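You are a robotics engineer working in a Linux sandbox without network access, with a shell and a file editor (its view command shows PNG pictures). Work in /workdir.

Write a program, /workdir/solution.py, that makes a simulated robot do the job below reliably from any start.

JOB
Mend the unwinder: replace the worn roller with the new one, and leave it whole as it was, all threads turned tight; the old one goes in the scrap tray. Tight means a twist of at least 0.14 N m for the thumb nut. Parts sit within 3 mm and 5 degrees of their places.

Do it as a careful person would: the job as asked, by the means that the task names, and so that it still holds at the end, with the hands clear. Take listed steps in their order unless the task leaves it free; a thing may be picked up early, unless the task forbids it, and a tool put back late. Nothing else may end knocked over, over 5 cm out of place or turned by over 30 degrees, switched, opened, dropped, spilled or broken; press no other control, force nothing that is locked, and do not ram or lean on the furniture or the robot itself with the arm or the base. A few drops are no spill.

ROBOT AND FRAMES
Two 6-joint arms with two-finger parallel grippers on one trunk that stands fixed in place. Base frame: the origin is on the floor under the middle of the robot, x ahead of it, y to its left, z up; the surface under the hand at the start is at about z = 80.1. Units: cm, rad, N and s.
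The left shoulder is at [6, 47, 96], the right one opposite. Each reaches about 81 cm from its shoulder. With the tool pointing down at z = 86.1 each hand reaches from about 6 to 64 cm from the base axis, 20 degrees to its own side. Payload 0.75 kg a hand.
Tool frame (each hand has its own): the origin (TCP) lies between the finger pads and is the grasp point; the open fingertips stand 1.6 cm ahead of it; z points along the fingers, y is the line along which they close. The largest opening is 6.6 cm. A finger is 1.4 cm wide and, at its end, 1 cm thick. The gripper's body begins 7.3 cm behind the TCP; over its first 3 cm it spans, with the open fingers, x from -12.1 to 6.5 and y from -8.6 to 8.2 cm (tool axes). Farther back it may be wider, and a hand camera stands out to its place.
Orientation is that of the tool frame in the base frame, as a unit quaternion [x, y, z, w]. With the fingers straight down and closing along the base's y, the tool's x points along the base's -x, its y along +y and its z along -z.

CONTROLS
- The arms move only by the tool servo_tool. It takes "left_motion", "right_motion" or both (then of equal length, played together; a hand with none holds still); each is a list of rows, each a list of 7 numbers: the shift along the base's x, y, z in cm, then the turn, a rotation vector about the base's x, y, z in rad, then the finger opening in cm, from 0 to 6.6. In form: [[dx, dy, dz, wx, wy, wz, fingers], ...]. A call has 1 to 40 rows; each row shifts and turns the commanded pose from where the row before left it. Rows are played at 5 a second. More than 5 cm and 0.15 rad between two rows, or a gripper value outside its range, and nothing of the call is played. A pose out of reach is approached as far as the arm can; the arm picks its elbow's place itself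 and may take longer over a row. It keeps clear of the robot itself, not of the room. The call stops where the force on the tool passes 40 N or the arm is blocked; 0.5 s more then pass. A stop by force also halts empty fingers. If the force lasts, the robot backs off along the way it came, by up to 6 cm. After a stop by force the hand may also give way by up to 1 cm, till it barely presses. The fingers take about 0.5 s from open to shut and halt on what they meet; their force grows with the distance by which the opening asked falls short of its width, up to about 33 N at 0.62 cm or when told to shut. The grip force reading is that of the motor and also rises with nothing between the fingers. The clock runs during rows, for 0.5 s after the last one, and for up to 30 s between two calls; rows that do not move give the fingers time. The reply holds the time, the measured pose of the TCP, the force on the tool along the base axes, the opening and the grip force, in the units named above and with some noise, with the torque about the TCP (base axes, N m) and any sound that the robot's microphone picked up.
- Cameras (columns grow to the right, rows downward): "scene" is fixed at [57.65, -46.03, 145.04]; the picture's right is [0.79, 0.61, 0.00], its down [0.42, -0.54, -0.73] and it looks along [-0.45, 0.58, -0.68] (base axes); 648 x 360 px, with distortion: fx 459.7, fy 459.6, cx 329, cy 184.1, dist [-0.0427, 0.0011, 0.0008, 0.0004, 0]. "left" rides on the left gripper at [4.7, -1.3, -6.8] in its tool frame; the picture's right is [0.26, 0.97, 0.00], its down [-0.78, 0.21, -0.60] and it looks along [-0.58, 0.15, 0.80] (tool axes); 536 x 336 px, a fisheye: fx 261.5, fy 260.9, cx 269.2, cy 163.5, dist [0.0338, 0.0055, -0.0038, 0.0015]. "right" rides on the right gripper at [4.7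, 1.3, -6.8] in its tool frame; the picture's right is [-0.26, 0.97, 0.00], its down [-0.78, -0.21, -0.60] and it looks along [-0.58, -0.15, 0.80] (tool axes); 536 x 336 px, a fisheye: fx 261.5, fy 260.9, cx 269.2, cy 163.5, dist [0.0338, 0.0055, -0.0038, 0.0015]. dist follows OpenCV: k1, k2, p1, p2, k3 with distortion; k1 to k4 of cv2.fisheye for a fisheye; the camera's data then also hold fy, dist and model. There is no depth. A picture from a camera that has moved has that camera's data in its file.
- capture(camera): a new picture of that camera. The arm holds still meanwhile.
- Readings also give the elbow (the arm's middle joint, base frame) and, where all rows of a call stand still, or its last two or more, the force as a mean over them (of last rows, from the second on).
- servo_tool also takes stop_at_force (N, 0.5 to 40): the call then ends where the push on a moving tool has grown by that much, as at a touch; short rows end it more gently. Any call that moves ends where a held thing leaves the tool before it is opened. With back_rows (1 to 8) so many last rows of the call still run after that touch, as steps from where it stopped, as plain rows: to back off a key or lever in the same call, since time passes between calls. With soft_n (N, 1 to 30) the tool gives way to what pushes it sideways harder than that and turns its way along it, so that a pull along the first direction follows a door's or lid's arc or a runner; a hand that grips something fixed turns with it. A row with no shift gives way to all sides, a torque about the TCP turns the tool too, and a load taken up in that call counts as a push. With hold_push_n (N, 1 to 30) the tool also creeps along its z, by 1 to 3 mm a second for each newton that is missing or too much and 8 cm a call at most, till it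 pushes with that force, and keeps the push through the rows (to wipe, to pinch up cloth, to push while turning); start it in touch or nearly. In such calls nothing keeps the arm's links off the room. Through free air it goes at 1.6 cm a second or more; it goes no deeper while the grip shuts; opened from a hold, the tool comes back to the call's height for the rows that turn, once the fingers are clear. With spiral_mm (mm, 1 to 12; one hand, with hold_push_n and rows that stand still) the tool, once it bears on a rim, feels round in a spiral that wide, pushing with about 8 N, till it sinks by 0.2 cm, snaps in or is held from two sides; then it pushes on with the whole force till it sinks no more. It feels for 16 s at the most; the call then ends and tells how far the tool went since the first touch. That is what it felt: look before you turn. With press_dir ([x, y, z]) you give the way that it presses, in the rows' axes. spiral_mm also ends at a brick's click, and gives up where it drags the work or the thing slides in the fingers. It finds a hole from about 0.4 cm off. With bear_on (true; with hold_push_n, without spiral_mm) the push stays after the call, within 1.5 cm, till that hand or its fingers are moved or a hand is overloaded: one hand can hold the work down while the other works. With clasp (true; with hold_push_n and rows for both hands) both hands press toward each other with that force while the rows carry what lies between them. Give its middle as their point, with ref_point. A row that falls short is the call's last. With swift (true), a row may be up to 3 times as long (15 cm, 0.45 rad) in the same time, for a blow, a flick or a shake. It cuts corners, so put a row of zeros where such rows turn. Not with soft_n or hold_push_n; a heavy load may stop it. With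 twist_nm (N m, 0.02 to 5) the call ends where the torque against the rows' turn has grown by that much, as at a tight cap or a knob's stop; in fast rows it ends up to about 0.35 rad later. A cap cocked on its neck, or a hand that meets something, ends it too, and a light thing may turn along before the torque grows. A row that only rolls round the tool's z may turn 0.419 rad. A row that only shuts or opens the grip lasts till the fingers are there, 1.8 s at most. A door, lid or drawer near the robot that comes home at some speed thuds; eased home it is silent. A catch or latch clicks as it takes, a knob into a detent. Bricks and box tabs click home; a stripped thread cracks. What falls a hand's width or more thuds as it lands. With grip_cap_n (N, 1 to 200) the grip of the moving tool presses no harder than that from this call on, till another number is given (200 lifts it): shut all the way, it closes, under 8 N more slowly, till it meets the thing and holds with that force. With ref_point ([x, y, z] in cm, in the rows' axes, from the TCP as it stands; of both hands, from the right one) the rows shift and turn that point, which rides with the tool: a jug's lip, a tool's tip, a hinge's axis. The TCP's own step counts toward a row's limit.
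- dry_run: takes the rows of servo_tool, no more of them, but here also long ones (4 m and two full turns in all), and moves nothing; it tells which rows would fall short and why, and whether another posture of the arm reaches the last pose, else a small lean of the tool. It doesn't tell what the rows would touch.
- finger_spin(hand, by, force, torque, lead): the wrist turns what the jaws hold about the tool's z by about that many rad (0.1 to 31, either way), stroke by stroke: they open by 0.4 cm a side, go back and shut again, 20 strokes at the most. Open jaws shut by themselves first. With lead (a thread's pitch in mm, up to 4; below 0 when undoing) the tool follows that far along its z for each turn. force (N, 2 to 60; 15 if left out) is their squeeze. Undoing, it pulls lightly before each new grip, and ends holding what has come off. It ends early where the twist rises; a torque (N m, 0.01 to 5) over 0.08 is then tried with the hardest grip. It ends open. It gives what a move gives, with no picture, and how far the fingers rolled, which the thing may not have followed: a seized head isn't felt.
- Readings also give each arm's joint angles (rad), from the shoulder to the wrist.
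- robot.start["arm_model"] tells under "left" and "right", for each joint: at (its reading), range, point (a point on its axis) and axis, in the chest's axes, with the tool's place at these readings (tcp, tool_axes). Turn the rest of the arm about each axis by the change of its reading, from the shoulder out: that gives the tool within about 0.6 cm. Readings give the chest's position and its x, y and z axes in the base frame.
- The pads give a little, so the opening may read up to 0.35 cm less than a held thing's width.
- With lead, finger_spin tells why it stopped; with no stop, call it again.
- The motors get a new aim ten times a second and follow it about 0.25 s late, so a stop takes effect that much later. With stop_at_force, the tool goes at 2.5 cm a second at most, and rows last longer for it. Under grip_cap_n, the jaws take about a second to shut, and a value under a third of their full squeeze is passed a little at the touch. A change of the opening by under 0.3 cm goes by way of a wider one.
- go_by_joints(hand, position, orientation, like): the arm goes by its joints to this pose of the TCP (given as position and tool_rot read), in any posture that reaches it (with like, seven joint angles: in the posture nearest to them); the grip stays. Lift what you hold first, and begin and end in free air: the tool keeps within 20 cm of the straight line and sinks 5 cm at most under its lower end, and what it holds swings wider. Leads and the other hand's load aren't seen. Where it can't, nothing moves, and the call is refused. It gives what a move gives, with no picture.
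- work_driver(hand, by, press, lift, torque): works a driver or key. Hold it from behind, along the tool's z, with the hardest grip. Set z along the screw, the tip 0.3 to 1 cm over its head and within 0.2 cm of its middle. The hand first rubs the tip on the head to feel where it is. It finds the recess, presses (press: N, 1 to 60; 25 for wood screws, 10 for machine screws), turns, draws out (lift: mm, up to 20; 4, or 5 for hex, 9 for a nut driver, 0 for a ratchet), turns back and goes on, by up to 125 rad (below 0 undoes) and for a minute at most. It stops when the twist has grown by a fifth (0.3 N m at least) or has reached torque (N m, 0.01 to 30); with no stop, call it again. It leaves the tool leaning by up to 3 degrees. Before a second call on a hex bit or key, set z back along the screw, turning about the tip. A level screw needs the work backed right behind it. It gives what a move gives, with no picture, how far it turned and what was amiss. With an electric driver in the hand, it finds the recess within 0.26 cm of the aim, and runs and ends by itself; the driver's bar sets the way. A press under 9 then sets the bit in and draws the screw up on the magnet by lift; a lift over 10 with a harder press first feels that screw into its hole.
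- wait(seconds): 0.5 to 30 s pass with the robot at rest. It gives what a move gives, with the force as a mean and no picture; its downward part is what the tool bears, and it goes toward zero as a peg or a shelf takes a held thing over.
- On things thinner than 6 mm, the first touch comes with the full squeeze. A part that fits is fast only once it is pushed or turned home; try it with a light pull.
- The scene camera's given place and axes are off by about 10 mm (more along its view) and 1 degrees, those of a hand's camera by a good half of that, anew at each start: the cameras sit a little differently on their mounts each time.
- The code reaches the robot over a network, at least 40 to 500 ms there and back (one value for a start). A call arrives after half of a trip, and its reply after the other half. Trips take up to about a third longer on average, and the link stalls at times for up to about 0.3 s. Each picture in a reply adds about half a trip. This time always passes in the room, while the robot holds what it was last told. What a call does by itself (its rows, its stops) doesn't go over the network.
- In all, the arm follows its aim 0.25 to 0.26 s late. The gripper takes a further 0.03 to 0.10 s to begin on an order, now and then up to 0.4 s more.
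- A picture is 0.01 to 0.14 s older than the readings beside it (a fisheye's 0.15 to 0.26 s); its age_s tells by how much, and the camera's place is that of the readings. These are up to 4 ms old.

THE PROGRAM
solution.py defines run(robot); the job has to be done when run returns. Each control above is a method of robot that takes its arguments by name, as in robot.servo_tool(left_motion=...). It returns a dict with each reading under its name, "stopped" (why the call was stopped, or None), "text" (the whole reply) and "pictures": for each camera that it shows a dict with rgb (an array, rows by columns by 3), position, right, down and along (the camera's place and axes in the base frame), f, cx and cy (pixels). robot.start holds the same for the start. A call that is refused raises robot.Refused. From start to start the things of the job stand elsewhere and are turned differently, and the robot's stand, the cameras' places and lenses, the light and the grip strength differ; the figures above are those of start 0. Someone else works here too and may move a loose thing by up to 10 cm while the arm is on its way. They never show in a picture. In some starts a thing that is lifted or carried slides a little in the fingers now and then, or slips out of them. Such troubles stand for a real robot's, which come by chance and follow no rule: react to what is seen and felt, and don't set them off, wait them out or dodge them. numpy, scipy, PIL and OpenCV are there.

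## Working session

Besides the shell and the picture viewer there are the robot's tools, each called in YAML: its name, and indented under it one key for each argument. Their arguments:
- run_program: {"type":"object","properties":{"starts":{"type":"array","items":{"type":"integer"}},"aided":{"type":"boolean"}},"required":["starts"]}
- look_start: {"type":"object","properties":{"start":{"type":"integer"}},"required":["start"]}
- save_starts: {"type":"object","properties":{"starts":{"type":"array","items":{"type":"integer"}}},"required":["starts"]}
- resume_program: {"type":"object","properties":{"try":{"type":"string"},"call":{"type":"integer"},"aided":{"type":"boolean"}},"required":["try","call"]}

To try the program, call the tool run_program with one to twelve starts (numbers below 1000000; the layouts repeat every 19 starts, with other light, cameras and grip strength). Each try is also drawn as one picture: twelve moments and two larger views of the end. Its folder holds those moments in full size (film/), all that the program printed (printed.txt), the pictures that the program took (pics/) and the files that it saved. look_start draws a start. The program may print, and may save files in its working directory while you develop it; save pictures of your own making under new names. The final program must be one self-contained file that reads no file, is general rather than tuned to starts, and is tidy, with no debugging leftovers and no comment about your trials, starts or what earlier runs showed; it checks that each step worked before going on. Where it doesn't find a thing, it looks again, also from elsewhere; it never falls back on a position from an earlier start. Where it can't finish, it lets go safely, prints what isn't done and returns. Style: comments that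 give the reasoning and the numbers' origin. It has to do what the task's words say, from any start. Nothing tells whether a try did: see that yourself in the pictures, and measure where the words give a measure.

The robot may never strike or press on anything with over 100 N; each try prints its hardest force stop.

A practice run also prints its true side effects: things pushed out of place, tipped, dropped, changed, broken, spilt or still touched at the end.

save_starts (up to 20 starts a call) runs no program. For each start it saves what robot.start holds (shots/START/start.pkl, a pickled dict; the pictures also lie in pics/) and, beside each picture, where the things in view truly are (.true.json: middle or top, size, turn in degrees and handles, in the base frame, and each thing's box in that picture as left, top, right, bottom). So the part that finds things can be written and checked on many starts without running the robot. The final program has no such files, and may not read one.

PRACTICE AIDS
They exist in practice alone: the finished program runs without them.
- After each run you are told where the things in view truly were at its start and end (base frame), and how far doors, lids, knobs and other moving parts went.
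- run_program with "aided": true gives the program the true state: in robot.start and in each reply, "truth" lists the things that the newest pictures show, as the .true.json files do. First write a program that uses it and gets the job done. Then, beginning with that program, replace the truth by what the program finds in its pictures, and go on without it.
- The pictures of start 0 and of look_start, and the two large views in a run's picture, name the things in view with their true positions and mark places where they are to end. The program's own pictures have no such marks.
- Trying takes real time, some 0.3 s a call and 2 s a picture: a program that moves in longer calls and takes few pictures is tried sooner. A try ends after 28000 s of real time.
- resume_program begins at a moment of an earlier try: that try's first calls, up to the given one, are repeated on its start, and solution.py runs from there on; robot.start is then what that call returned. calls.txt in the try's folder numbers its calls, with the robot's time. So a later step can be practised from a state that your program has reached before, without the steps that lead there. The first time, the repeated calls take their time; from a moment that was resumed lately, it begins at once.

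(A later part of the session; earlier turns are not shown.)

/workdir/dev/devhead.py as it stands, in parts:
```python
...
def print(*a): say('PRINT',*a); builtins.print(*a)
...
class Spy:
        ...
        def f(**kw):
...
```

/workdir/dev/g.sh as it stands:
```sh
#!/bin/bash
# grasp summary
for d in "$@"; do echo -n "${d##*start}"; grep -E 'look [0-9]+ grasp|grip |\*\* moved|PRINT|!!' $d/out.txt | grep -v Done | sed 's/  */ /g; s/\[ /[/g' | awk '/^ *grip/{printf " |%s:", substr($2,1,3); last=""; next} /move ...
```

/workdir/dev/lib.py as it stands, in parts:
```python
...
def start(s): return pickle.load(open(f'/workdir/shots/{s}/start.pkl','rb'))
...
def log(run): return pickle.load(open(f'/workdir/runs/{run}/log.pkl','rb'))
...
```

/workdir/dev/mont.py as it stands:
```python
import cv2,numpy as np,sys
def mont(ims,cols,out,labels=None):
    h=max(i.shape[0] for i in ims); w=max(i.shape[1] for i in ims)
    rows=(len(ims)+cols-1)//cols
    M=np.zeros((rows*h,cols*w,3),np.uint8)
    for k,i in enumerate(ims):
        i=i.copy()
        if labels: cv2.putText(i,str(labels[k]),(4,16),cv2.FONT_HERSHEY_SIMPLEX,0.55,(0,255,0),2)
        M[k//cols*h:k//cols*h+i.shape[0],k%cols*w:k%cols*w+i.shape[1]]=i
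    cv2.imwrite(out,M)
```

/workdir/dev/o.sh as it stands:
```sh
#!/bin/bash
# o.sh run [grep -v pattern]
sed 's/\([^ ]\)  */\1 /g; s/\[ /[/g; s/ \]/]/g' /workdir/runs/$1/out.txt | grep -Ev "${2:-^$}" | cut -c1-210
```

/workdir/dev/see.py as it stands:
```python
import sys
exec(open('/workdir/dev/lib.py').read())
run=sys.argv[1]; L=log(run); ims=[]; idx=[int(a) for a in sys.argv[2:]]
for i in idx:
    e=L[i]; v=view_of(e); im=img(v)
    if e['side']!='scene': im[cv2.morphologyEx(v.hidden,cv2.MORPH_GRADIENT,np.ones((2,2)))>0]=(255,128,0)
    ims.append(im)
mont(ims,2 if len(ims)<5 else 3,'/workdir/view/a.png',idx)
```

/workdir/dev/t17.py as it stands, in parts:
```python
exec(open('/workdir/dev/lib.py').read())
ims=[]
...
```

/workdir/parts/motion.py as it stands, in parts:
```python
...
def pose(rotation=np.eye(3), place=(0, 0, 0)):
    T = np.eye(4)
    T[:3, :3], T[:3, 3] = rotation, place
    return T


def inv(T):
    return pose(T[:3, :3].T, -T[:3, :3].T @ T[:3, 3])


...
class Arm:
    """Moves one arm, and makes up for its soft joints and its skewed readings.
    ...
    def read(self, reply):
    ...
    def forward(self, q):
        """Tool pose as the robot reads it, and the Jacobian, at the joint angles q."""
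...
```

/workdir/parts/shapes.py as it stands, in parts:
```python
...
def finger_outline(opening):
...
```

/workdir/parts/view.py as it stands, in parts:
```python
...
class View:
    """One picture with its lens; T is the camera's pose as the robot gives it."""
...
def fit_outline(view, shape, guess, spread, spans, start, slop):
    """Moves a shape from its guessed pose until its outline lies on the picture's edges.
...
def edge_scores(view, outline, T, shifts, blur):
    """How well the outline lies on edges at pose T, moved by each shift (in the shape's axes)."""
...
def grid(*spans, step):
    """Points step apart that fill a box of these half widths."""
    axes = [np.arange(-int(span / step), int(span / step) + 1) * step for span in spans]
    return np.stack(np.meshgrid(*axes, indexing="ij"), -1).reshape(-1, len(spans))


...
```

run_program:
  starts: [90,94,100,101,102,103,104,105,106,107,110,111]
  aided: true

```text
start 90: the program ran to its end; ended at 716 s after 359 calls; force stops 0; side effects: none; picture: runs/023_start90/film.png
truly, at the start (base frame, cm): new roller middle [35.4, 0.2, 82.0], turned 19.0 degrees; thumb nut middle [39.2, 11.7, 86.8], turned -90.0 degrees; worn roller middle [39.2, 11.7, 84.0], turned -90.0 degrees; scrap tray top [48.0, 1.0, 80.4], turned -90.0 degrees; unwinder middle [41.0, 16.5, 83.7], turned -90.0 degrees; scrap tray middle [48.0, 1.0, 81.2], turned -90.0 degrees; read button middle [58.2, 14.8, 81.4], slid to -0.0 (shut 0.0, open 0.4); reagent reservoir middle [62.0, 1.5, 81.5], turned -94.0 degrees
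truly, at the end (base frame, cm): new roller middle [39.2, 11.5, 84.0], turned 29.0 degrees; thumb nut middle [39.2, 11.6, 86.8], turned 55.0 degrees; worn roller middle [47.6, 1.2, 82.4], turned -92.0 degrees; scrap tray top [48.2, 0.8, 80.4], turned -90.0 degrees; unwinder middle [41.0, 16.4, 83.7], turned -90.0 degrees; read button middle [58.2, 14.8, 81.4], slid to -0.0 (shut 0.0, open 0.4)
truly, parts that move: read button slides from 0 (shut) to 4 (open) mm: -0 at the start, -0 to -0 on the way, -0 at the end; shaker power switch turns from 0 (shut) to 60 (open) degrees: 0 at the start, 0 to 0 on the way, 0 at the end; shaker speed dial turns from 0 (shut) to 300 (open) degrees: 0 at the start, 0 to 0 on the way, 0 at the end; labeller power switch turns from 0 (shut) to 60 (open) degrees: 60 at the start, 60 to 60 on the way, 60 at the end; shaker platform turns from 0 (shut) to 360 (open) degrees: 0 at the start, 0 to 0 on the way, 0 at the end; shaker eccentric turns from 0 (shut) to 360 (open) degrees: -0 at the start, -0 to -0 on the way, -0 at the end
Done: the new roller is on, the nut is tight and the worn roller is in the tray.

start 94: the program ran to its end; ended at 874 s after 410 calls; force stops 0; side effects: none; picture: runs/023_start94/film.png
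truly, at the start (base frame, cm): new roller middle [43.3, -5.2, 82.0], turned -91.0 degrees; thumb nut middle [44.2, 6.7, 86.8], turned -90.0 degrees; worn roller middle [44.2, 6.7, 84.0], turned -90.0 degrees; scrap tray top [53.0, -4.0, 80.4], turned -90.0 degrees; unwinder middle [46.0, 11.5, 83.7], turned -90.0 degrees; scrap tray middle [53.0, -4.0, 81.2], turned -90.0 degrees; read button middle [63.2, 9.8, 81.4], slid to -0.0 (shut 0.0, open 0.4); reagent reservoir middle [67.0, -3.5, 81.5], turned -94.0 degrees
truly, at the end (base frame, cm): new roller middle [43.6, 7.0, 84.0], turned -81.0 degrees; thumb nut middle [43.5, 7.0, 86.8], turned 9.0 degrees; worn roller middle [53.3, -3.2, 82.4], turned -91.0 degrees; scrap tray top [53.2, -4.2, 80.4], turned -90.0 degrees; unwinder middle [45.6, 11.7, 83.7], turned -93.0 degrees
truly, parts that move: read button slides from 0 (shut) to 4 (open) mm: -0 at the start, -0 to -0 on the way, -0 at the end; shaker power switch turns from 0 (shut) to 60 (open) degrees: 0 at the start, 0 to 0 on the way, 0 at the end; shaker speed dial turns from 0 (shut) to 300 (open) degrees: 0 at the start, 0 to 0 on the way, 0 at the end; labeller power switch turns from 0 (shut) to 60 (open) degrees: 60 at the start, 60 to 60 on the way, 60 at the end; shaker platform turns from 0 (shut) to 360 (open) degrees: 0 at the start, 0 to 0 on the way, 0 at the end
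the right arm can't reach [42.4 21.9 92.1]; trying again
Done: the new roller is on, the nut is tight and the worn roller is in the tray.

start 100: the program ran to its end; ended at 664 s after 355 calls; force stops 0; side effects: none; picture: runs/023_start100/film.png
truly, at the start (base frame, cm): new roller middle [38.1, -3.2, 82.0], turned -170.0 degrees; thumb nut middle [39.2, 6.7, 86.8], turned -90.0 degrees; worn roller middle [39.2, 6.7, 84.0], turned -90.0 degrees; scrap tray top [48.0, -4.0, 80.4], turned -90.0 degrees; unwinder middle [41.0, 11.5, 83.7], turned -90.0 degrees; scrap tray middle [48.0, -4.0, 81.2], turned -90.0 degrees; reagent reservoir middle [62.0, -3.5, 81.5], turned -94.0 degrees; well plate lid middle [62.0, 43.8, 81.7], turned -93.0 degrees; six-well plate middle [62.0, 43.8, 81.0], turned -93.0 degrees; shaker power switch middle [77.4, 11.8, 86.1], turned to 0.0 degrees (shut 0.0, open 60.0); wash bottle middle [73.5, -7.4, 90.5], turned 110.0 degrees; lab beaker middle [79.5, 21.5, 84.7], turned -90.0 degrees; labeller power switch middle [62.8, 54.9, 83.9], turned to 60.0 degrees (shut 0.0, open 60.0); twelve-well plate middle [76.8, 34.0, 81.0], turned -89.0 degrees
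truly, at the end (base frame, cm): new roller middle [39.0, 6.7, 84.0], turned -164.0 degrees; thumb nut middle [39.0, 6.8, 86.8], turned 48.0 degrees; worn roller middle [47.9, -4.0, 82.4], turned -103.0 degrees; scrap tray top [48.3, -3.7, 80.4], turned -90.0 degrees; unwinder middle [40.9, 11.5, 83.7], turned -91.0 degrees; scrap tray middle [48.3, -3.7, 81.2], turned -90.0 degrees; well plate lid middle [62.0, 43.8, 81.7], turned -93.0 degrees
truly, parts that move: shaker power switch turns from 0 (shut) to 60 (open) degrees: 0 at the start, 0 to 0 on the way, 0 at the end; labeller power switch turns from 0 (shut) to 60 (open) degrees: 60 at the start, 60 to 60 on the way, 60 at the end; shaker speed dial turns from 0 (shut) to 300 (open) degrees: 0 at the start, 0 to 0 on the way, 0 at the end; read button slides from 0 (shut) to 4 (open) mm: -0 at the start, -0 to -0 on the way, -0 at the end; shaker platform turns from 0 (shut) to 360 (open) degrees: 0 at the start, 0 to 0 on the way, 0 at the end
Done: the new roller is on, the nut is tight and the worn roller is in the tray.

start 101: the program ran to its end; ended at 761 s after 396 calls; force stops 0; side effects: none; picture: runs/023_start101/film.png
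truly, at the start (base frame, cm): new roller middle [31.8, -12.6, 82.0], turned -130.0 degrees; thumb nut middle [34.2, 1.7, 86.8], turned -90.0 degrees; worn roller middle [34.2, 1.7, 84.0], turned -90.0 degrees; scrap tray top [43.0, -9.0, 80.4], turned -90.0 degrees; unwinder middle [36.0, 6.5, 83.7], turned -90.0 degrees; scrap tray middle [43.0, -9.0, 81.2], turned -90.0 degrees; read button middle [53.2, 4.8, 81.4], slid to -0.0 (shut 0.0, open 0.4); reagent reservoir middle [57.0, -8.5, 81.5], turned -94.0 degrees; wash bottle middle [68.5, -12.4, 90.5], turned 110.0 degrees; well plate lid middle [57.0, 38.8, 81.7], turned -93.0 degrees; six-well plate middle [57.0, 38.8, 81.0], turned -93.0 degrees; shaker speed dial middle [72.4, -4.6, 86.1], turned to 0.0 degrees (shut 0.0, open 300.0); shaker power switch middle [72.4, 6.8, 86.1], turned to 0.0 degrees (shut 0.0, open 60.0)
truly, at the end (base frame, cm): new roller middle [33.8, 1.8, 84.0], turned -124.0 degrees; thumb nut middle [33.8, 1.8, 86.8], turned 48.0 degrees; worn roller middle [42.9, -9.1, 82.4], turned -105.0 degrees; scrap tray top [43.3, -8.8, 80.4], turned -90.0 degrees; unwinder middle [35.8, 6.5, 83.7], turned -91.0 degrees; scrap tray middle [43.3, -8.8, 81.2], turned -90.0 degrees; well plate lid middle [57.0, 38.8, 81.7], turned -93.0 degrees; six-well plate middle [57.0, 38.8, 81.0], turned -93.0 degrees
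truly, parts that move: read button slides from 0 (shut) to 4 (open) mm: -0 at the start, -0 to -0 on the way, -0 at the end; shaker speed dial turns from 0 (shut) to 300 (open) degrees: 0 at the start, 0 to 0 on the way, 0 at the end; shaker power switch turns from 0 (shut) to 60 (open) degrees: 0 at the start, 0 to 0 on the way, 0 at the end; labeller power switch turns from 0 (shut) to 60 (open) degrees: 60 at the start, 60 to 60 on the way, 60 at the end; shaker platform turns from 0 (shut) to 360 (open) degrees: 0 at the start, 0 to 0 on the way, 0 at the end
Done: the new roller is on, the nut is tight and the worn roller is in the tray.

start 102: the program ran to its end; ended at 673 s after 351 calls; force stops 0; side effects: none; picture: runs/023_start102/film.png
truly, at the start (base frame, cm): new roller middle [34.1, -16.2, 82.0], turned -134.0 degrees; thumb nut middle [34.2, -8.3, 86.8], turned -90.0 degrees; worn roller middle [34.2, -8.3, 84.0], turned -90.0 degrees; scrap tray top [43.0, -19.0, 80.4], turned -90.0 degrees; unwinder middle [36.0, -3.5, 83.7], turned -90.0 degrees; scrap tray middle [43.0, -19.0, 81.2], turned -90.0 degrees; read button middle [53.2, -5.2, 81.4], slid to -0.0 (shut 0.0, open 0.4); reagent reservoir middle [57.0, -18.5, 81.5], turned -94.0 degrees; wash bottle middle [68.5, -22.4, 90.5], turned 110.0 degrees; well plate lid middle [57.0, 28.8, 81.7], turned -93.0 degrees; six-well plate middle [57.0, 28.8, 81.0], turned -93.0 degrees
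truly, at the end (base frame, cm): new roller middle [34.1, -8.4, 84.0], turned -127.0 degrees; thumb nut middle [34.1, -8.5, 86.8], turned 27.0 degrees; worn roller middle [43.3, -19.0, 82.4], turned -107.0 degrees; scrap tray top [43.2, -18.8, 80.4], turned -90.0 degrees; scrap tray middle [43.2, -18.8, 81.2], turned -90.0 degrees; unwinder middle [35.9, -3.7, 83.7], turned -91.0 degrees; well plate lid middle [57.0, 28.8, 81.7], turned -93.0 degrees; labeller power switch middle [57.8, 39.9, 83.9], turned to 60.0 degrees (shut 0.0, open 60.0); six-well plate middle [57.0, 28.8, 81.0], turned -93.0 degrees; reagent reservoir middle [57.0, -18.5, 81.5], turned -94.0 degrees
truly, parts that move: read button slides from 0 (shut) to 4 (open) mm: -0 at the start, -0 to -0 on the way, -0 at the end; labeller power switch turns from 0 (shut) to 60 (open) degrees: 60 at the start, 60 to 60 on the way, 60 at the end; shaker power switch turns from 0 (shut) to 60 (open) degrees: 0 at the start, 0 to 0 on the way, 0 at the end; shaker speed dial turns from 0 (shut) to 300 (open) degrees: 0 at the start, 0 to 0 on the way, 0 at the end; shaker platform turns from 0 (shut) to 360 (open) degrees: 0 at the start, 0 to 0 on the way, 0 at the end
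Done: the new roller is on, the nut is tight and the worn roller is in the tray.

start 103: the program ran to its end; ended at 618 s after 347 calls; force stops 0; side effects: none; picture: runs/023_start103/film.png
truly, at the start (base frame, cm): new roller middle [37.5, 5.3, 82.0], turned -18.0 degrees; thumb nut middle [39.2, 11.7, 86.8], turned -90.0 degrees; worn roller middle [39.2, 11.7, 84.0], turned -90.0 degrees; scrap tray top [48.0, 1.0, 80.4], turned -90.0 degrees; scrap tray middle [48.0, 1.0, 81.2], turned -90.0 degrees; unwinder middle [41.0, 16.5, 83.7], turned -90.0 degrees; reagent reservoir middle [62.0, 1.5, 81.5], turned -94.0 degrees; read button middle [58.2, 14.8, 81.4], slid to -0.0 (shut 0.0, open 0.4)
truly, at the end (base frame, cm): new roller middle [39.0, 11.8, 84.0], turned -13.0 degrees; thumb nut middle [39.0, 11.8, 86.8], turned 47.0 degrees; worn roller middle [47.9, 1.1, 82.4], turned -90.0 degrees; scrap tray top [48.2, 0.8, 80.4], turned -90.0 degrees; unwinder middle [40.9, 16.5, 83.7], turned -91.0 degrees; read button middle [58.2, 14.8, 81.4], slid to -0.0 (shut 0.0, open 0.4)
truly, parts that move: read button slides from 0 (shut) to 4 (open) mm: -0 at the start, -0 to -0 on the way, -0 at the end; shaker power switch turns from 0 (shut) to 60 (open) degrees: 0 at the start, 0 to 0 on the way, 0 at the end; shaker speed dial turns from 0 (shut) to 300 (open) degrees: 0 at the start, 0 to 0 on the way, 0 at the end; labeller power switch turns from 0 (shut) to 60 (open) degrees: 60 at the start, 60 to 60 on the way, 60 at the end; shaker platform turns from 0 (shut) to 360 (open) degrees: 0 at the start, 0 to 0 on the way, 0 at the end
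Done: the new roller is on, the nut is tight and the worn roller is in the tray.

start 104: the program ran to its end; ended at 672 s after 390 calls; force stops 0; side effects: none; picture: runs/023_start104/film.png
truly, at the start (base frame, cm): new roller middle [25.1, -11.2, 82.0], turned -16.0 degrees; thumb nut middle [29.2, 1.7, 86.8], turned -90.0 degrees; worn roller middle [29.2, 1.7, 84.0], turned -90.0 degrees; scrap tray top [38.0, -9.0, 80.4], turned -90.0 degrees; unwinder middle [31.0, 6.5, 83.7], turned -90.0 degrees; scrap tray middle [38.0, -9.0, 81.2], turned -90.0 degrees; read button middle [48.2, 4.8, 81.4], slid to -0.0 (shut 0.0, open 0.4); reagent reservoir middle [52.0, -8.5, 81.5], turned -94.0 degrees; wash bottle middle [63.5, -12.4, 90.5], turned 110.0 degrees
truly, at the end (base frame, cm): new roller middle [28.7, 1.9, 84.0], turned -14.0 degrees; thumb nut middle [28.7, 1.9, 86.8], turned 86.0 degrees; worn roller middle [38.6, -9.0, 82.4], turned -107.0 degrees; scrap tray top [38.3, -8.7, 80.4], turned -90.0 degrees; unwinder middle [30.7, 6.7, 83.7], turned -92.0 degrees; scrap tray middle [38.3, -8.7, 81.2], turned -90.0 degrees; well plate lid middle [52.0, 38.8, 81.7], turned -93.0 degrees; six-well plate middle [52.0, 38.8, 81.0], turned -93.0 degrees; labeller power switch middle [52.8, 49.9, 83.9], turned to 60.0 degrees (shut 0.0, open 60.0); read button middle [48.2, 4.8, 81.4], slid to -0.0 (shut 0.0, open 0.4); reagent reservoir middle [52.0, -8.5, 81.5], turned -94.0 degrees
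truly, parts that move: read button slides from 0 (shut) to 4 (open) mm: -0 at the start, -0 to -0 on the way, -0 at the end; labeller power switch turns from 0 (shut) to 60 (open) degrees: 60 at the start, 60 to 60 on the way, 60 at the end; shaker power switch turns from 0 (shut) to 60 (open) degrees: 0 at the start, 0 to 0 on the way, 0 at the end; shaker speed dial turns from 0 (shut) to 300 (open) degrees: 0 at the start, 0 to 0 on the way, 0 at the end; shaker platform turns from 0 (shut) to 360 (open) degrees: 0 at the start, 0 to 0 on the way, 0 at the end; shaker eccentric turns from 0 (shut) to 360 (open) degrees: -0 at the start, -0 to -0 on the way, -0 at the end
the nut isn't where it was; trying again
Done: the new roller is on, the nut is tight and the worn roller is in the tray.

start 105: the program ran to its end; ended at 593 s after 343 calls; force stops 0; side effects: none; picture: runs/023_start105/film.png
truly, at the start (base frame, cm): new roller middle [31.0, -8.9, 82.0], turned -125.0 degrees; thumb nut middle [34.2, 1.7, 86.8], turned -90.0 degrees; worn roller middle [34.2, 1.7, 84.0], turned -90.0 degrees; scrap tray top [40.9, -8.1, 80.4], turned -19.0 degrees; unwinder middle [36.0, 6.5, 83.7], turned -90.0 degrees; scrap tray middle [40.9, -8.1, 81.2], turned -19.0 degrees; read button middle [53.2, 4.8, 81.4], slid to -0.0 (shut 0.0, open 0.4); reagent reservoir middle [57.0, -8.5, 81.5], turned -94.0 degrees; wash bottle middle [68.5, -12.4, 90.5], turned 110.0 degrees; well plate lid middle [57.0, 38.8, 81.7], turned -93.0 degrees; six-well plate middle [57.0, 38.8, 81.0], turned -93.0 degrees; shaker speed dial middle [72.4, -4.6, 86.1], turned to 0.0 degrees (shut 0.0, open 300.0); shaker power switch middle [72.4, 6.8, 86.1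], turned to 0.0 degrees (shut 0.0, open 60.0)
truly, at the end (base frame, cm): new roller middle [33.7, 1.7, 84.0], turned -125.0 degrees; thumb nut middle [33.7, 1.7, 86.8], turned 76.0 degrees; worn roller middle [40.7, -7.9, 82.4], turned -101.0 degrees; scrap tray top [41.1, -7.9, 80.4], turned -19.0 degrees; unwinder middle [35.6, 6.5, 83.7], turned -92.0 degrees; scrap tray middle [41.1, -7.9, 81.2], turned -19.0 degrees; well plate lid middle [57.0, 38.8, 81.7], turned -93.0 degrees; six-well plate middle [57.0, 38.8, 81.0], turned -93.0 degrees; labeller power switch middle [57.8, 49.9, 83.9], turned to 60.0 degrees (shut 0.0, open 60.0)
truly, parts that move: read button slides from 0 (shut) to 4 (open) mm: -0 at the start, -0 to -0 on the way, -0 at the end; shaker speed dial turns from 0 (shut) to 300 (open) degrees: 0 at the start, 0 to 0 on the way, 0 at the end; shaker power switch turns from 0 (shut) to 60 (open) degrees: 0 at the start, 0 to 0 on the way, 0 at the end; labeller power switch turns from 0 (shut) to 60 (open) degrees: 60 at the start, 60 to 60 on the way, 60 at the end; shaker platform turns from 0 (shut) to 360 (open) degrees: 0 at the start, 0 to 0 on the way, 0 at the end
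Done: the new roller is on, the nut is tight and the worn roller is in the tray.

start 106: the program ran to its end; ended at 759 s after 416 calls; force stops 0; side effects: none; picture: runs/023_start106/film.png
truly, at the start (base frame, cm): new roller middle [23.1, -6.3, 82.0], turned 100.0 degrees; thumb nut middle [29.2, 1.7, 86.8], turned -90.0 degrees; worn roller middle [29.2, 1.7, 84.0], turned -90.0 degrees; scrap tray top [33.7, -9.5, 80.4], turned 71.0 degrees; unwinder middle [31.0, 6.5, 83.7], turned -90.0 degrees; scrap tray middle [33.7, -9.5, 81.2], turned 71.0 degrees; read button middle [48.2, 4.8, 81.4], slid to -0.0 (shut 0.0, open 0.4); reagent reservoir middle [52.0, -8.5, 81.5], turned -94.0 degrees; wash bottle middle [63.5, -12.4, 90.5], turned 110.0 degrees; well plate lid middle [52.0, 38.8, 81.7], turned -93.0 degrees; six-well plate middle [52.0, 38.8, 81.0], turned -93.0 degrees; shaker power switch middle [67.4, 6.8, 86.1], turned to 0.0 degrees (shut 0.0, open 60.0); shaker speed dial middle [67.4, -4.6, 86.1], turned to 0.0 degrees (shut 0.0, open 300.0); lab beaker middle [69.5, 16.5, 84.7], turned -90.0 degrees; twelve-well plate middle [66.8, 29.0, 81.0], turned -89.0 degrees
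truly, at the end (base frame, cm): new roller middle [28.9, 1.8, 84.0], turned 105.0 degrees; thumb nut middle [28.9, 1.8, 86.8], turned 51.0 degrees; worn roller middle [33.9, -9.4, 82.4], turned -103.0 degrees; scrap tray top [33.8, -9.3, 80.4], turned 71.0 degrees; unwinder middle [30.8, 6.6, 83.7], turned -91.0 degrees; scrap tray middle [33.8, -9.3, 81.2], turned 71.0 degrees; well plate lid middle [52.0, 38.8, 81.7], turned -93.0 degrees; six-well plate middle [52.0, 38.8, 81.0], turned -93.0 degrees; labeller power switch middle [52.8, 49.9, 83.9], turned to 60.0 degrees (shut 0.0, open 60.0); read button middle [48.2, 4.8, 81.4], slid to -0.0 (shut 0.0, open 0.4); reagent reservoir middle [52.0, -8.5, 81.5], turned -94.0 degrees
truly, parts that move: read button slides from 0 (shut) to 4 (open) mm: -0 at the start, -0 to -0 on the way, -0 at the end; shaker power switch turns from 0 (shut) to 60 (open) degrees: 0 at the start, 0 to 0 on the way, 0 at the end; shaker speed dial turns from 0 (shut) to 300 (open) degrees: 0 at the start, 0 to 0 on the way, 0 at the end; labeller power switch turns from 0 (shut) to 60 (open) degrees: 60 at the start, 60 to 60 on the way, 60 at the end; shaker platform turns from 0 (shut) to 360 (open) degrees: 0 at the start, 0 to 0 on the way, 0 at the end
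Done: the new roller is on, the nut is tight and the worn roller is in the tray.

start 107: the program ran to its end; ended at 618 s after 345 calls; force stops 0; side effects: none; picture: runs/023_start107/film.png
truly, at the start (base frame, cm): new roller middle [57.8, 11.2, 82.0], turned -165.0 degrees; thumb nut middle [44.2, 6.7, 86.8], turned -90.0 degrees; worn roller middle [44.2, 6.7, 84.0], turned -90.0 degrees; scrap tray top [44.9, -6.1, 80.4], turned -47.0 degrees; scrap tray middle [44.9, -6.1, 81.2], turned -47.0 degrees; unwinder middle [46.0, 11.5, 83.7], turned -90.0 degrees; reagent reservoir middle [67.0, -3.5, 81.5], turned -94.0 degrees; read button middle [63.2, 9.8, 81.4], slid to -0.0 (shut 0.0, open 0.4)
truly, at the end (base frame, cm): new roller middle [43.7, 6.9, 84.0], turned -178.0 degrees; thumb nut middle [43.7, 6.8, 86.8], turned -136.0 degrees; worn roller middle [44.2, -6.2, 82.4], turned -99.0 degrees; scrap tray top [45.0, -6.4, 80.4], turned -47.0 degrees; unwinder middle [45.7, 11.6, 83.7], turned -92.0 degrees; scrap tray middle [45.0, -6.4, 81.2], turned -47.0 degrees
truly, parts that move: read button slides from 0 (shut) to 4 (open) mm: -0 at the start, -0 to -0 on the way, -0 at the end; shaker power switch turns from 0 (shut) to 60 (open) degrees: 0 at the start, 0 to 0 on the way, 0 at the end; shaker speed dial turns from 0 (shut) to 300 (open) degrees: 0 at the start, 0 to 0 on the way, 0 at the end; labeller power switch turns from 0 (shut) to 60 (open) degrees: 60 at the start, 60 to 60 on the way, 60 at the end; shaker platform turns from 0 (shut) to 360 (open) degrees: 0 at the start, 0 to 0 on the way, 0 at the end; shaker eccentric turns from 0 (shut) to 360 (open) degrees: -0 at the start, -0 to -0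 on the way, -0 at the end
Done: the new roller is on, the nut is tight and the worn roller is in the tray.

start 110: the program ran to its end; ended at 649 s after 402 calls; force stops 0; side effects: none; picture: runs/023_start110/film.png
truly, at the start (base frame, cm): new roller middle [34.6, -17.4, 82.0], turned -62.0 degrees; thumb nut middle [34.2, -3.3, 86.8], turned -90.0 degrees; worn roller middle [34.2, -3.3, 84.0], turned -90.0 degrees; scrap tray top [43.0, -14.0, 80.4], turned -90.0 degrees; unwinder middle [36.0, 1.5, 83.7], turned -90.0 degrees; read button middle [53.2, -0.2, 81.4], slid to -0.0 (shut 0.0, open 0.4); scrap tray middle [43.0, -14.0, 81.2], turned -90.0 degrees; reagent reservoir middle [57.0, -13.5, 81.5], turned -94.0 degrees; shaker power switch middle [72.4, 1.8, 86.1], turned to 0.0 degrees (shut 0.0, open 60.0); well plate lid middle [57.0, 33.8, 81.7], turned -93.0 degrees; six-well plate middle [57.0, 33.8, 81.0], turned -93.0 degrees; wash bottle middle [68.5, -17.4, 90.5], turned 110.0 degrees; shaker speed dial middle [72.4, -9.6, 86.1], turned to 0.0 degrees (shut 0.0, open 300.0); lab beaker middle [74.5, 11.5, 84.7], turned -90.0 degrees
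truly, at the end (base frame, cm): new roller middle [34.1, -3.4, 84.0], turned -51.0 degrees; thumb nut middle [34.1, -3.4, 86.8], turned 67.0 degrees; worn roller middle [43.8, -13.8, 82.4], turned -106.0 degrees; scrap tray top [43.1, -13.9, 80.4], turned -90.0 degrees; scrap tray middle [43.1, -13.9, 81.2], turned -90.0 degrees; unwinder middle [35.9, 1.3, 83.7], turned -91.0 degrees; well plate lid middle [57.0, 33.8, 81.7], turned -93.0 degrees; six-well plate middle [57.0, 33.8, 81.0], turned -93.0 degrees; labeller power switch middle [57.8, 44.9, 83.9], turned to 60.0 degrees (shut 0.0, open 60.0); reagent reservoir middle [57.0, -13.5, 81.5], turned -94.0 degrees
truly, parts that move: read button slides from 0 (shut) to 4 (open) mm: -0 at the start, -0 to -0 on the way, -0 at the end; shaker power switch turns from 0 (shut) to 60 (open) degrees: 0 at the start, 0 to 0 on the way, 0 at the end; shaker speed dial turns from 0 (shut) to 300 (open) degrees: 0 at the start, 0 to 0 on the way, 0 at the end; labeller power switch turns from 0 (shut) to 60 (open) degrees: 60 at the start, 60 to 60 on the way, 60 at the end; shaker platform turns from 0 (shut) to 360 (open) degrees: 0 at the start, 0 to 0 on the way, 0 at the end
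the nut isn't where it was; trying again
Done: the new roller is on, the nut is tight and the worn roller is in the tray.

start 111: the program ran to its end; ended at 713 s after 422 calls; force stops 0; side effects: none; picture: runs/023_start111/film.png
truly, at the start (base frame, cm): new roller middle [39.7, -15.2, 82.0], turned -109.0 degrees; thumb nut middle [44.2, -3.3, 86.8], turned -90.0 degrees; worn roller middle [44.2, -3.3, 84.0], turned -90.0 degrees; scrap tray top [53.0, -14.0, 80.4], turned -90.0 degrees; unwinder middle [46.0, 1.5, 83.7], turned -90.0 degrees; scrap tray middle [53.0, -14.0, 81.2], turned -90.0 degrees; reagent reservoir middle [67.0, -13.5, 81.5], turned -94.0 degrees; read button middle [63.2, -0.2, 81.4], slid to -0.0 (shut 0.0, open 0.4)
truly, at the end (base frame, cm): new roller middle [43.6, -3.6, 84.0], turned -105.0 degrees; thumb nut middle [43.6, -3.6, 86.8], turned -144.0 degrees; worn roller middle [53.4, -14.2, 82.4], turned -106.0 degrees; scrap tray top [53.1, -13.9, 80.4], turned -90.0 degrees; scrap tray middle [53.1, -13.9, 81.2], turned -90.0 degrees; unwinder middle [45.7, 1.1, 83.7], turned -93.0 degrees
truly, parts that move: read button slides from 0 (shut) to 4 (open) mm: -0 at the start, -0 to -0 on the way, -0 at the end; shaker power switch turns from 0 (shut) to 60 (open) degrees: 0 at the start, 0 to 0 on the way, 0 at the end; shaker speed dial turns from 0 (shut) to 300 (open) degrees: 0 at the start, 0 to 0 on the way, 0 at the end; labeller power switch turns from 0 (shut) to 60 (open) degrees: 60 at the start, 60 to 60 on the way, 60 at the end; shaker platform turns from 0 (shut) to 360 (open) degrees: 0 at the start, 0 to 0 on the way, 0 at the end; shaker eccentric turns from 0 (shut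) to 360 (open) degrees: -0 at the start, -0 to -0 on the way, -0 at the end
the nut isn't where it was; trying again
Done: the new roller is on, the nut is tight and the worn roller is in the tray.
```

```bash
cd /workdir; dev/g.sh runs/023_* | cut -c1-260; grep -h stance runs/023_*/out.txt | grep -v 'swing -\?0.0 ' ; dev/o.sh 023_start94 'sight|on_spindle|twist|look' | sed -n '14,60p'
```

```text
100 |nut: (z0.44 l-0.002 m0.82) |wor: (z-1.39 l0.311 m0.84) |new: (z-1.43 l0.111 m0.85) |nut: (z0.44 l0.003 m0.98)
101 |nut: (z0.51 l0.007 m0.84) |wor: (z-1.43 l0.011 m0.42) |new: (z-1.33 l0.004 m0.87) |nut: (z0.4 l-0.011 m1.0)
102 |nut: (z0.48 l0.248 m0.92) |wor: (z-1.61 l-0.001 m0.78) |new: (z-1.28 l-0.003 m0.95) |nut: (z0.54 l0.248 m0.98)
     !! call 305 stopped: stopped in row 5 (right hand): the torque grew by the amount asked; the commanded pose is now the measured o

103 |nut: (z0.5 l-0.003 m0.9) |wor: (z-1.56 l0.31 m0.84) (z-1.16 l0.28 m0.95) |new: (z-1.27 l-0.002 m0.98) |nut: (z0.48 l0.011 m1.0)
104 |nut: (z0.33 l-0.002 m0.9) |wor: (z-1.46 l0.005 m0.42) |new: (z-1.35 l-0.004 m0.83)
     ** moved thumb nut [29.1, 19.8, 80.7] -> [34.6, 19.8, 80.7] tilt 0 call 222

    PRINT the nut isn't where it was; trying again
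 |nut: (z0.34 l0.001 m1.0)
105 |nut: (z0.49 l-0.001 m0.86) |wor: (z-1.43 l0.005 m0.4) |new: (z-1.49 l-0.008 m0.83) |nut: (z0.39 l0.013 m1.0)
106 |nut: (z0.66 l0.002 m0.86) |wor: (z-1.49 l0.003 m0.81) |new: (z-1.34 l-0.002 m1.0) |nut: (z0.34 l0.0 m1.0)
107 |nut: (z0.52 l-0.0 m0.86) |wor: (z-1.32 l0.425 m0.9) (z-0.73 l0.557 m0.74) (z-0.72 l0.568 m0.57) (z-0.71 l0.572 m0.57) |new: (z-1.5 l0.286 m0.93) |nut: (z0.38 l-0.004 m1.0)
110 |nut: (z0.88 l-0.123 m0.81) |wor: (z-1.5 l0.008 m0.33) |new: (z-1.22 l-0.009 m1.0)
     ** moved thumb nut [30.4, -11.2, 80.7] -> [27.1, -18.4, 80.7] tilt 0 call 254

    PRINT the nut isn't where it was; trying again
 |nut: (z0.52 l0.003 m0.98)
     !! call 367 stopped: stopped in row 5 (right hand): the torque grew by the amount asked; the commanded pose is now the measured o

111 |nut: (z0.62 l0.263 m0.84) |wor: (z-1.16 l0.056 m0.75) |new: (z-1.36 l0.056 m0.96)
     ** moved thumb nut [43.3, 14.1, 80.7] -> [50.6, 14.3, 80.7] tilt 0 call 241

    PRINT the nut isn't where it was; trying again
 |nut: (z0.56 l0.29 m1.0)
     !! call 391 stopped: stopped in row 4 (right hand): the torque grew by the amount asked; the commanded pose is now the measured o

90 |nut: (z0.55 l0.001 m0.88) |wor: (z-1.56 l0.284 m0.93) |new: (z-1.35 l-0.001 m0.87) |nut: (z0.42 l-0.002 m1.0)
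94 |nut: (z0.5 l-0.002 m0.84)
    PRINT the right arm can't reach [42.4 21.9 92.1]; trying again
 |wor: (z-0.95 l0.644 m0.82) (z-0.73 l0.642 m0.71) (z-0.29 l0.791 m0.86) |new: (z-1.34 l0.425 m0.98) |new: (z-1.39 l0.136 m0.85) |nut: (z0.36 l0.008 m1.0)
    stance r nut lean 0.26 swing -0.15 up True axis -142
    stance r new roller lean 0.0 swing -0.15 up True axis -132
    stance r nut lean 0.0 swing -0.3 up True axis -154
  > hold_over [42.8 25.6 80.] n 108 t 209.7
   over [42.8 25.6 80.]
  lastfit (0.98, 51)
   > lower [42.8 25.6 80.] n 112 t 219.0
> worn_to_tray n 117 t 233.8
 > spot scrap tray n 117 t 233.8
  spotted 22 r [51.14 -4.53 79.99] ([53.0, -4.0, 81.2], -90.0, 0)
 > pull_off worn roller 6.0 [51.14 -4.53 80.] n 125 t 254.1
  > visit right n 125 t 254.1
PRINT the right arm can't reach [42.4 21.9 92.1]; trying again
> worn_to_tray n 128 t 260.2
 > spot scrap tray n 128 t 260.2
  spotted 24 l [52.97 -3.62 80.09] ([53.0, -4.0, 81.2], -90.0, 0)
 > pull_off worn roller 6.0 [52.97 -3.62 80.] n 132 t 277.6
  > visit left n 132 t 277.6
  grip worn roller 2.85
 > put_in_tray n 148 t 306.9
  > spot scrap tray None n 148 t 306.9
   spotted 29 l [53.19 -3.4 80.21] ([53.0, -4.0, 81.2], -90.0, 0)
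  > hold_over [53.19 -3.4 80.] n 151 t 311.6
   over [53.19 -3.4 80.]
  lastfit (1.0, 23)
   > lower [53.19 -3.4 80.4] n 155 t 321.1
 > spot scrap tray n 160 t 335.8
  spotted 32 r [51.51 -5.35 80.07] ([53.2, -4.2, 81.2], -90.0, 0)
  filled 32 True
> new_on n 164 t 351.3
 > visit right n 164 t 351.3
 > fetch new roller n 175 t 383.8
  > pick_up new roller [43.37 6.59 87.35] n 175 t 383.8
   > spot new roller n 175 t 383.8
    spotted 38 r [42.66 -5.2 84.03] ([43.3, -5.2, 82.0], -91.0, 0)
    stance r new roller lean 0.42 swing -0.0 up True axis -38
   grip new roller 2.82
  > free_spot n 197 t 430.0
    bare 42 (array([40.6, -1.8, 80.]), np.float64(5.5))
   free 42 r [-2.77 -8.39 0.]
  > put_down [40.6 -1.8 80.] n 200 t 437.1
   > hold_over [40.6 -1.8 80.] n 200 t 437.1
    over [40.6 -1.8 80.]
   lastfit (0.97, 62)
    > lower [40.6 -1.8 80.] n 204 t 448.0
  > pick_up new roller [43.37 6.59 87.35] n 209 t 462.4
   > spot new roller n 209 t 462.4
    spotted 45 l [41.65 -0.57 83.89] ([41.1, -1.0, 82.0], -86.0, 0)
    stance l new roller lean 0.14 swing -0.0 up True axis -172
   grip new roller 2.88
```

```bash
cd /workdir; dev/o.sh 023_start94 'on_spindle|twist' | sed -n '/> worn_to_tray/,/> put_in_tray/p' | head -40; python3 dev/see.py 023_start94 21 22 23 24
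```

```text
> worn_to_tray n 117 t 233.8
 > spot scrap tray n 117 t 233.8
  sight 21 n 122 r (0.92, 156) [42.15 5.42] tilt [-0.4 2.3] lift -0.39 tcp [-3.1 -1.66 16.72] st 57.2 
  spotted 22 r [51.14 -4.53 79.99] ([53.0, -4.0, 81.2], -90.0, 0)
 > pull_off worn roller 6.0 [51.14 -4.53 80.] n 125 t 254.1
  > visit right n 125 t 254.1
   sight 23 n 128 r (0.39, 141) [42.44 22.01] tilt [-1.4 1.7] lift -0.72 tcp [-2.67 -18.83 12.2] st 57.3 
PRINT the right arm can't reach [42.4 21.9 92.1]; trying again
> worn_to_tray n 128 t 260.2
 > spot scrap tray n 128 t 260.2
  spotted 24 l [52.97 -3.62 80.09] ([53.0, -4.0, 81.2], -90.0, 0)
 > pull_off worn roller 6.0 [52.97 -3.62 80.] n 132 t 277.6
  > visit left n 132 t 277.6
   sight 25 n 135 l (0.94, 133) [44.23 7.02] tilt [-1.7 -1.3] lift 0.02 tcp [-0.91 -0.31 12.39] st 57.8 
  sight 26 n 138 l (0.91, 55) [43.88 6.83] tilt [-0.2 -1.3] lift 0.26 tcp [0.25 0.25 9.33] st 45.0 
  sight 27 n 142 l (0.85, 62) [43.89 6.78] tilt [-0.2 -1.2] lift 0.25 tcp [0.01 -0.03 7.93] st 44.8 
  grip worn roller 2.85
  look 28 grasp [-0.98 0. -0.95] lean 0.644 fit (0.82, 38) true ([44.0, 6.7, 84.0], -91.0, 0)
 > put_in_tray n 148 t 306.9
 > worn_to_tray n 405 t 852.9
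  > spot scrap tray n 405 t 852.9
   spotted 74 r [52.04 -4.3 80.66] ([53.2, -4.2, 81.2], -90.0, 0)
   filled 74 True
PRINT Done: the new roller is on, the nut is tight and the worn roller is in the tray.
> retire n 409 t 867.4
END 410 873.9 {'thumb nut': ([43.5, 7.0, 86.8], 9.0, 0), 'new roller': ([43.6, 7.0, 84.0], -81.0, 0), 'worn roller': ([53.3, -3.2, 82.4], -91.0, 0), 'scrap tray': ([53.2, -4.2, 81.2], -90.0, 0), 'unwinder': ([4
```

View /workdir/view/a.png

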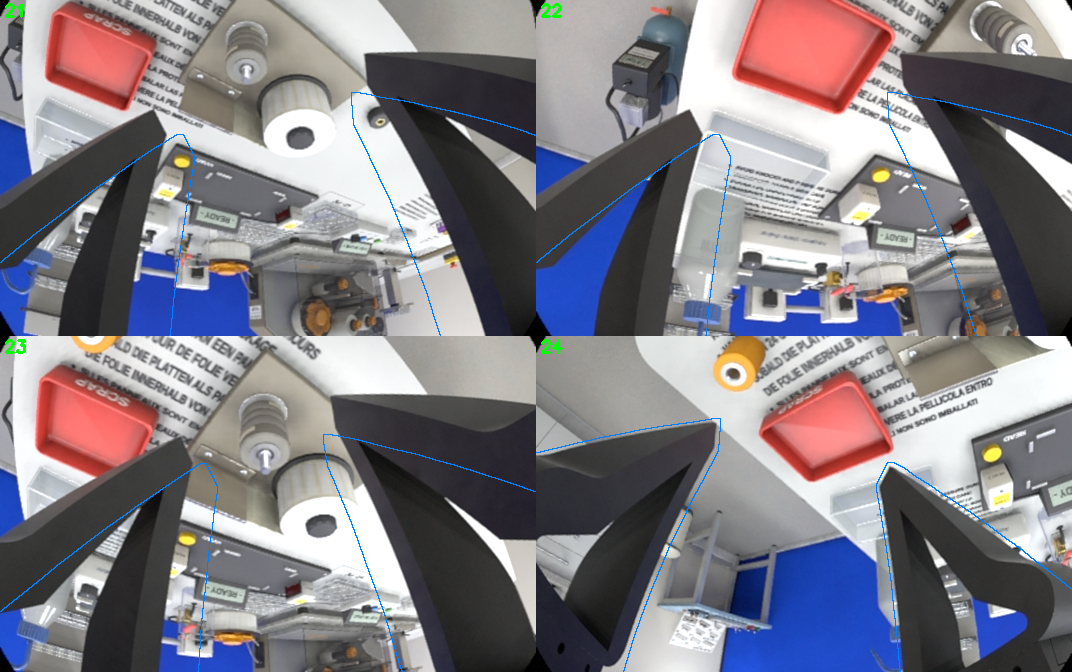

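```bash
cd /workdir; cat > dev/t18.py <<'E'
exec(open('/workdir/dev/lib.py').read())
def fitm(e,box,step=0.15):
    v=View(e['pic']); given=inv(v.T)@e['Tread']
    o=finger_outline(e['opening']); sh=grid(*[box]*3,step=step); sc=edge_scores(v,o,given,sh,3.0); st=given@pose(place=sh[sc.argmax()])
    return given,fit_outline(v,lambda eye: finger_outline(e['opening']),given,[0.5,0.5,0.5,.007,.007,.007],(8,5,3,2,1.5),st,0.9),sc.max()
class Rb: pass
r=Rb(); r.start=start(0); H={s:Arm(r,s) for s in ('left','right')}
for d in sorted(glob.glob('runs/02[123]_*')):
    L=log(d.split('/')[-1]); out=[]
    for side in ('left','right'):
        E=[e for e in L if e['side']==side and not e['held'] and e['opening']>4]
        if not E: continue
        for e in E: e['Tread']=H[side].forward(e['q'])[0]
        F=[fitm(e,1.5) for e in E[:2]]; g=F[0][0]
        used=(inv(g)@E[-1]['mount'])[:3,3]; first=(inv(g)@E[0]['mount'])[:3,3]
        out.append(f"{side[0]} used {used} off {np.linalg.norm(first-used):.2f} refit {[ (round(np.linalg.norm((inv(g)@f.T)[:3,3]-used),2).item(),round(f.match,2)) for _,f,_ in F]}")
    print(d[5:],*out,flush=True)
E
export OMP_NUM_THREADS=1; python3 dev/t18.py | sed 's/  */ /g'; ls runs/023_start94/pics | head -5
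```

```text
021_start64 l used [ 0.15 -0.43 0.68] off 0.02 refit [(0.02, 0.93), (0.03, 0.97)] r used [-1.1 0.17 0.52] off 0.02 refit [(0.02, 0.99), (0.0, 1.0)]
021_start65 l used [ 0.15 -0.46 0.08] off 0.03 refit [(0.03, 0.95), (0.0, 0.98)]
021_start75 l used [ 0.33 0.15 -0.28] off 0.03 refit [(0.03, 0.96), (0.01, 0.96)] r used [-0.8 -0.64 0.98] off 0.02 refit [(0.03, 0.93), (0.01, 0.97)]
021_start76 l used [-0.89 0.4 0.73] off 0.00 refit [(0.0, 0.86), (0.02, 0.97)] r used [ 0.35 0.49 -0.18] off 0.01 refit [(0.01, 0.99), (0.0, 0.99)]
021_start77 l used [-0.32 -0.24 0.15] off 0.00 refit [(0.0, 0.95), (0.0, 0.98)] r used [-0.83 -0.33 0.88] off 0.08 refit [(0.08, 0.98), (0.01, 0.94)]
021_start78 l used [-0. 0.16 0.15] off 0.03 refit [(0.03, 0.97), (0.03, 0.94)] r used [ 0.45 -0.18 0.05] off 0.04 refit [(0.04, 0.99), (0.0, 0.97)]
021_start79 l used [-0.21 0.21 0.26] off 0.01 refit [(0.01, 0.97), (0.01, 0.99)] r used [0.4 0.19 0.02] off 0.04 refit [(0.03, 0.99), (0.01, 0.98)]
021_start80 l used [-0.27 -0.19 0.56] off 0.07 refit [(0.08, 0.94), (0.0, 0.91)] r used [ 0.12 0.1 -0.1 ] off 0.04 refit [(0.05, 1.0), (0.04, 0.99)]
021_start81 l used [ 0.01 -0.64 0.24] off 0.02 refit [(0.02, 0.98), (0.0, 0.99)] r used [-0.03 0.02 0.02] off 0.03 refit [(0.03, 0.98), (0.04, 0.95)]
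021_start82 l used [ 0.82 -0.41 -0.89] off 0.09 refit [(0.09, 0.97), (0.0, 0.96)] r used [-0.03 0.08 -0.26] off 0.00 refit [(0.0, 0.97), (0.01, 0.98)]
021_start83 l used [-0.1 0.26 0.03] off 0.04 refit [(0.04, 0.94), (0.06, 0.93)] r used [-0.21 -0.35 0.57] off 0.02 refit [(0.02, 0.99), (0.01, 0.95)]
021_start86 l used [-0.02 0.75 0.28] off 0.02 refit [(0.02, 0.96), (0.01, 0.87)] r used [-0.66 -0.03 0.15] off 0.00 refit [(0.0, 0.98), (0.0, 0.96)]
022_start87 l used [-0.15 -1.1 -0.6 ] off 0.06 refit [(0.06, 0.97), (0.0, 0.98)] r used [-0.56 0.66 0.3 ] off 0.00 refit [(0.0, 0.99), (0.01, 0.99)]
022_start88 l used [-0.38 0.38 0.98] off 0.01 refit [(0.01, 0.93), (0.0, 0.9)] r used [-0.78 -0.06 1.12] off 0.00 refit [(0.0, 0.95), (0.01, 0.98)]
022_start89 l used [-0.58 0.26 0.65] off 0.01 refit [(0.02, 0.98), (0.01, 0.98)] r used [ 0.19 -0.39 -0.19] off 0.00 refit [(0.0, 1.0), (0.0, 0.95)]
022_start90 l used [-0.11 0.35 -0.17] off 0.01 refit [(0.02, 0.93), (0.0, 0.94)] r used [-0.36 -0.13 -0.14] off 0.00 refit [(0.0, 0.94), (0.0, 1.0)]
022_start91 l used [-0.43 0.15 -0.13] off 0.00 refit [(0.01, 0.92), (0.0, 0.96)] r used [-0.39 0.29 0.31] off 0.00 refit [(0.0, 0.98), (0.01, 0.98)]
022_start92 l used [ 0.02 -0.28 0.3 ] off 0.03 refit [(0.03, 0.97), (0.04, 0.95)] r used [-0.33 0.04 0.96] off 0.03 refit [(0.03, 1.0), (0.0, 0.97)]
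022_start93 l used [-0.06 -0.33 -0.3 ] off 0.04 refit [(0.04, 0.98), (0.0, 0.94)] r used [-0.78 -0.14 -0.12] off 0.01 refit [(0.01, 0.99), (0.01, 0.96)]
022_start94 l used [ 0.17 -0.17 0.07] off 0.01 refit [(0.01, 0.95), (0.01, 0.97)] r used [ 1.74 0.18 -1.03] off 0.75 refit [(1.03, 0.61), (0.1, 0.53)]
022_start95 l used [ 0.03 0.14 -0.34] off 0.00 refit [(0.0, 0.99), (0.0, 0.98)] r used [ 0.49 -0.67 -0.53] off 0.05 refit [(0.05, 0.99), (0.0, 0.98)]
022_start96 l used [-0.62 0.12 0.09] off 0.02 refit [(0.02, 0.93), (0.03, 0.97)] r used [-0.21 0.83 0.84] off 0.02 refit [(0.02, 1.0), (0.0, 1.0)]
023_start100 l used [-0.01 -0.58 -0.13] off 0.02 refit [(0.02, 0.97), (0.0, 0.95)] r used [-0.49 -0.88 0.45] off 0.00 refit [(0.0, 0.95), (0.01, 0.98)]
023_start101 l used [-0.54 -0.41 0.25] off 0.02 refit [(0.02, 0.98), (0.0, 0.93)] r used [-1.28 0.08 0.89] off 0.01 refit [(0.0, 0.93), (0.01, 0.98)]
023_start102 l used [-0.17 -0.59 0.39] off 0.00 refit [(0.0, 0.98), (0.0, 0.99)] r used [-0.12 -0.06 -0.11] off 0.02 refit [(0.02, 0.99), (0.01, 0.96)]
023_start103 l used [0.38 0.33 0.82] off 0.09 refit [(0.09, 0.97), (0.0, 0.95)]
023_start104 l used [ 0.1 0.24 -0.45] off 0.01 refit [(0.01, 0.97), (0.0, 0.9)] r used [-0.04 -0.07 -0.16] off 0.00 refit [(0.0, 0.98), (0.0, 0.98)]
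023_start105 l used [-0.38 -0.06 0.42] off 0.02 refit [(0.02, 0.98), (0.01, 0.99)] r used [-0.62 0.47 1.62] off 0.00 refit [(0.0, 0.97), (0.01, 0.92)]
023_start106 l used [ 0.29 0.39 -0.12] off 0.01 refit [(0.0, 0.79), (0.0, 0.93)] r used [ 0.02 0.34 -0.31] off 0.01 refit [(0.02, 1.0), (0.01, 0.97)]
023_start107 l used [ 0.03 0.4 -0.38] off 0.01 refit [(0.01, 0.89), (0.0, 0.87)]
023_start110 r used [-0.51 -0.47 0.97] off 0.03 refit [(0.02, 1.0), (0.01, 0.94)]
023_start111 l used [-0.22 -0.26 -0.63] off 0.00 refit [(0.0, 0.99), (0.01, 0.94)] r used [-0.77 -0.22 0.38] off 0.00 refit [(0.0, 0.99), (0.0, 0.96)]
023_start90 l used [-0.1 0.31 -0.23] off 0.03 refit [(0.02, 0.93), (0.01, 0.96)]
023_start94 l used [ 0.18 -0.19 0.08] off 0.01 refit [(0.02, 0.93), (0.0, 0.95)] r used [1.42 0.35 0.27] off 1.49 refit [(0.74, 0.62), (0.26, 0.56)]
000_left.json
000_left.png
000_right.json
000_right.png
000_scene.json
```

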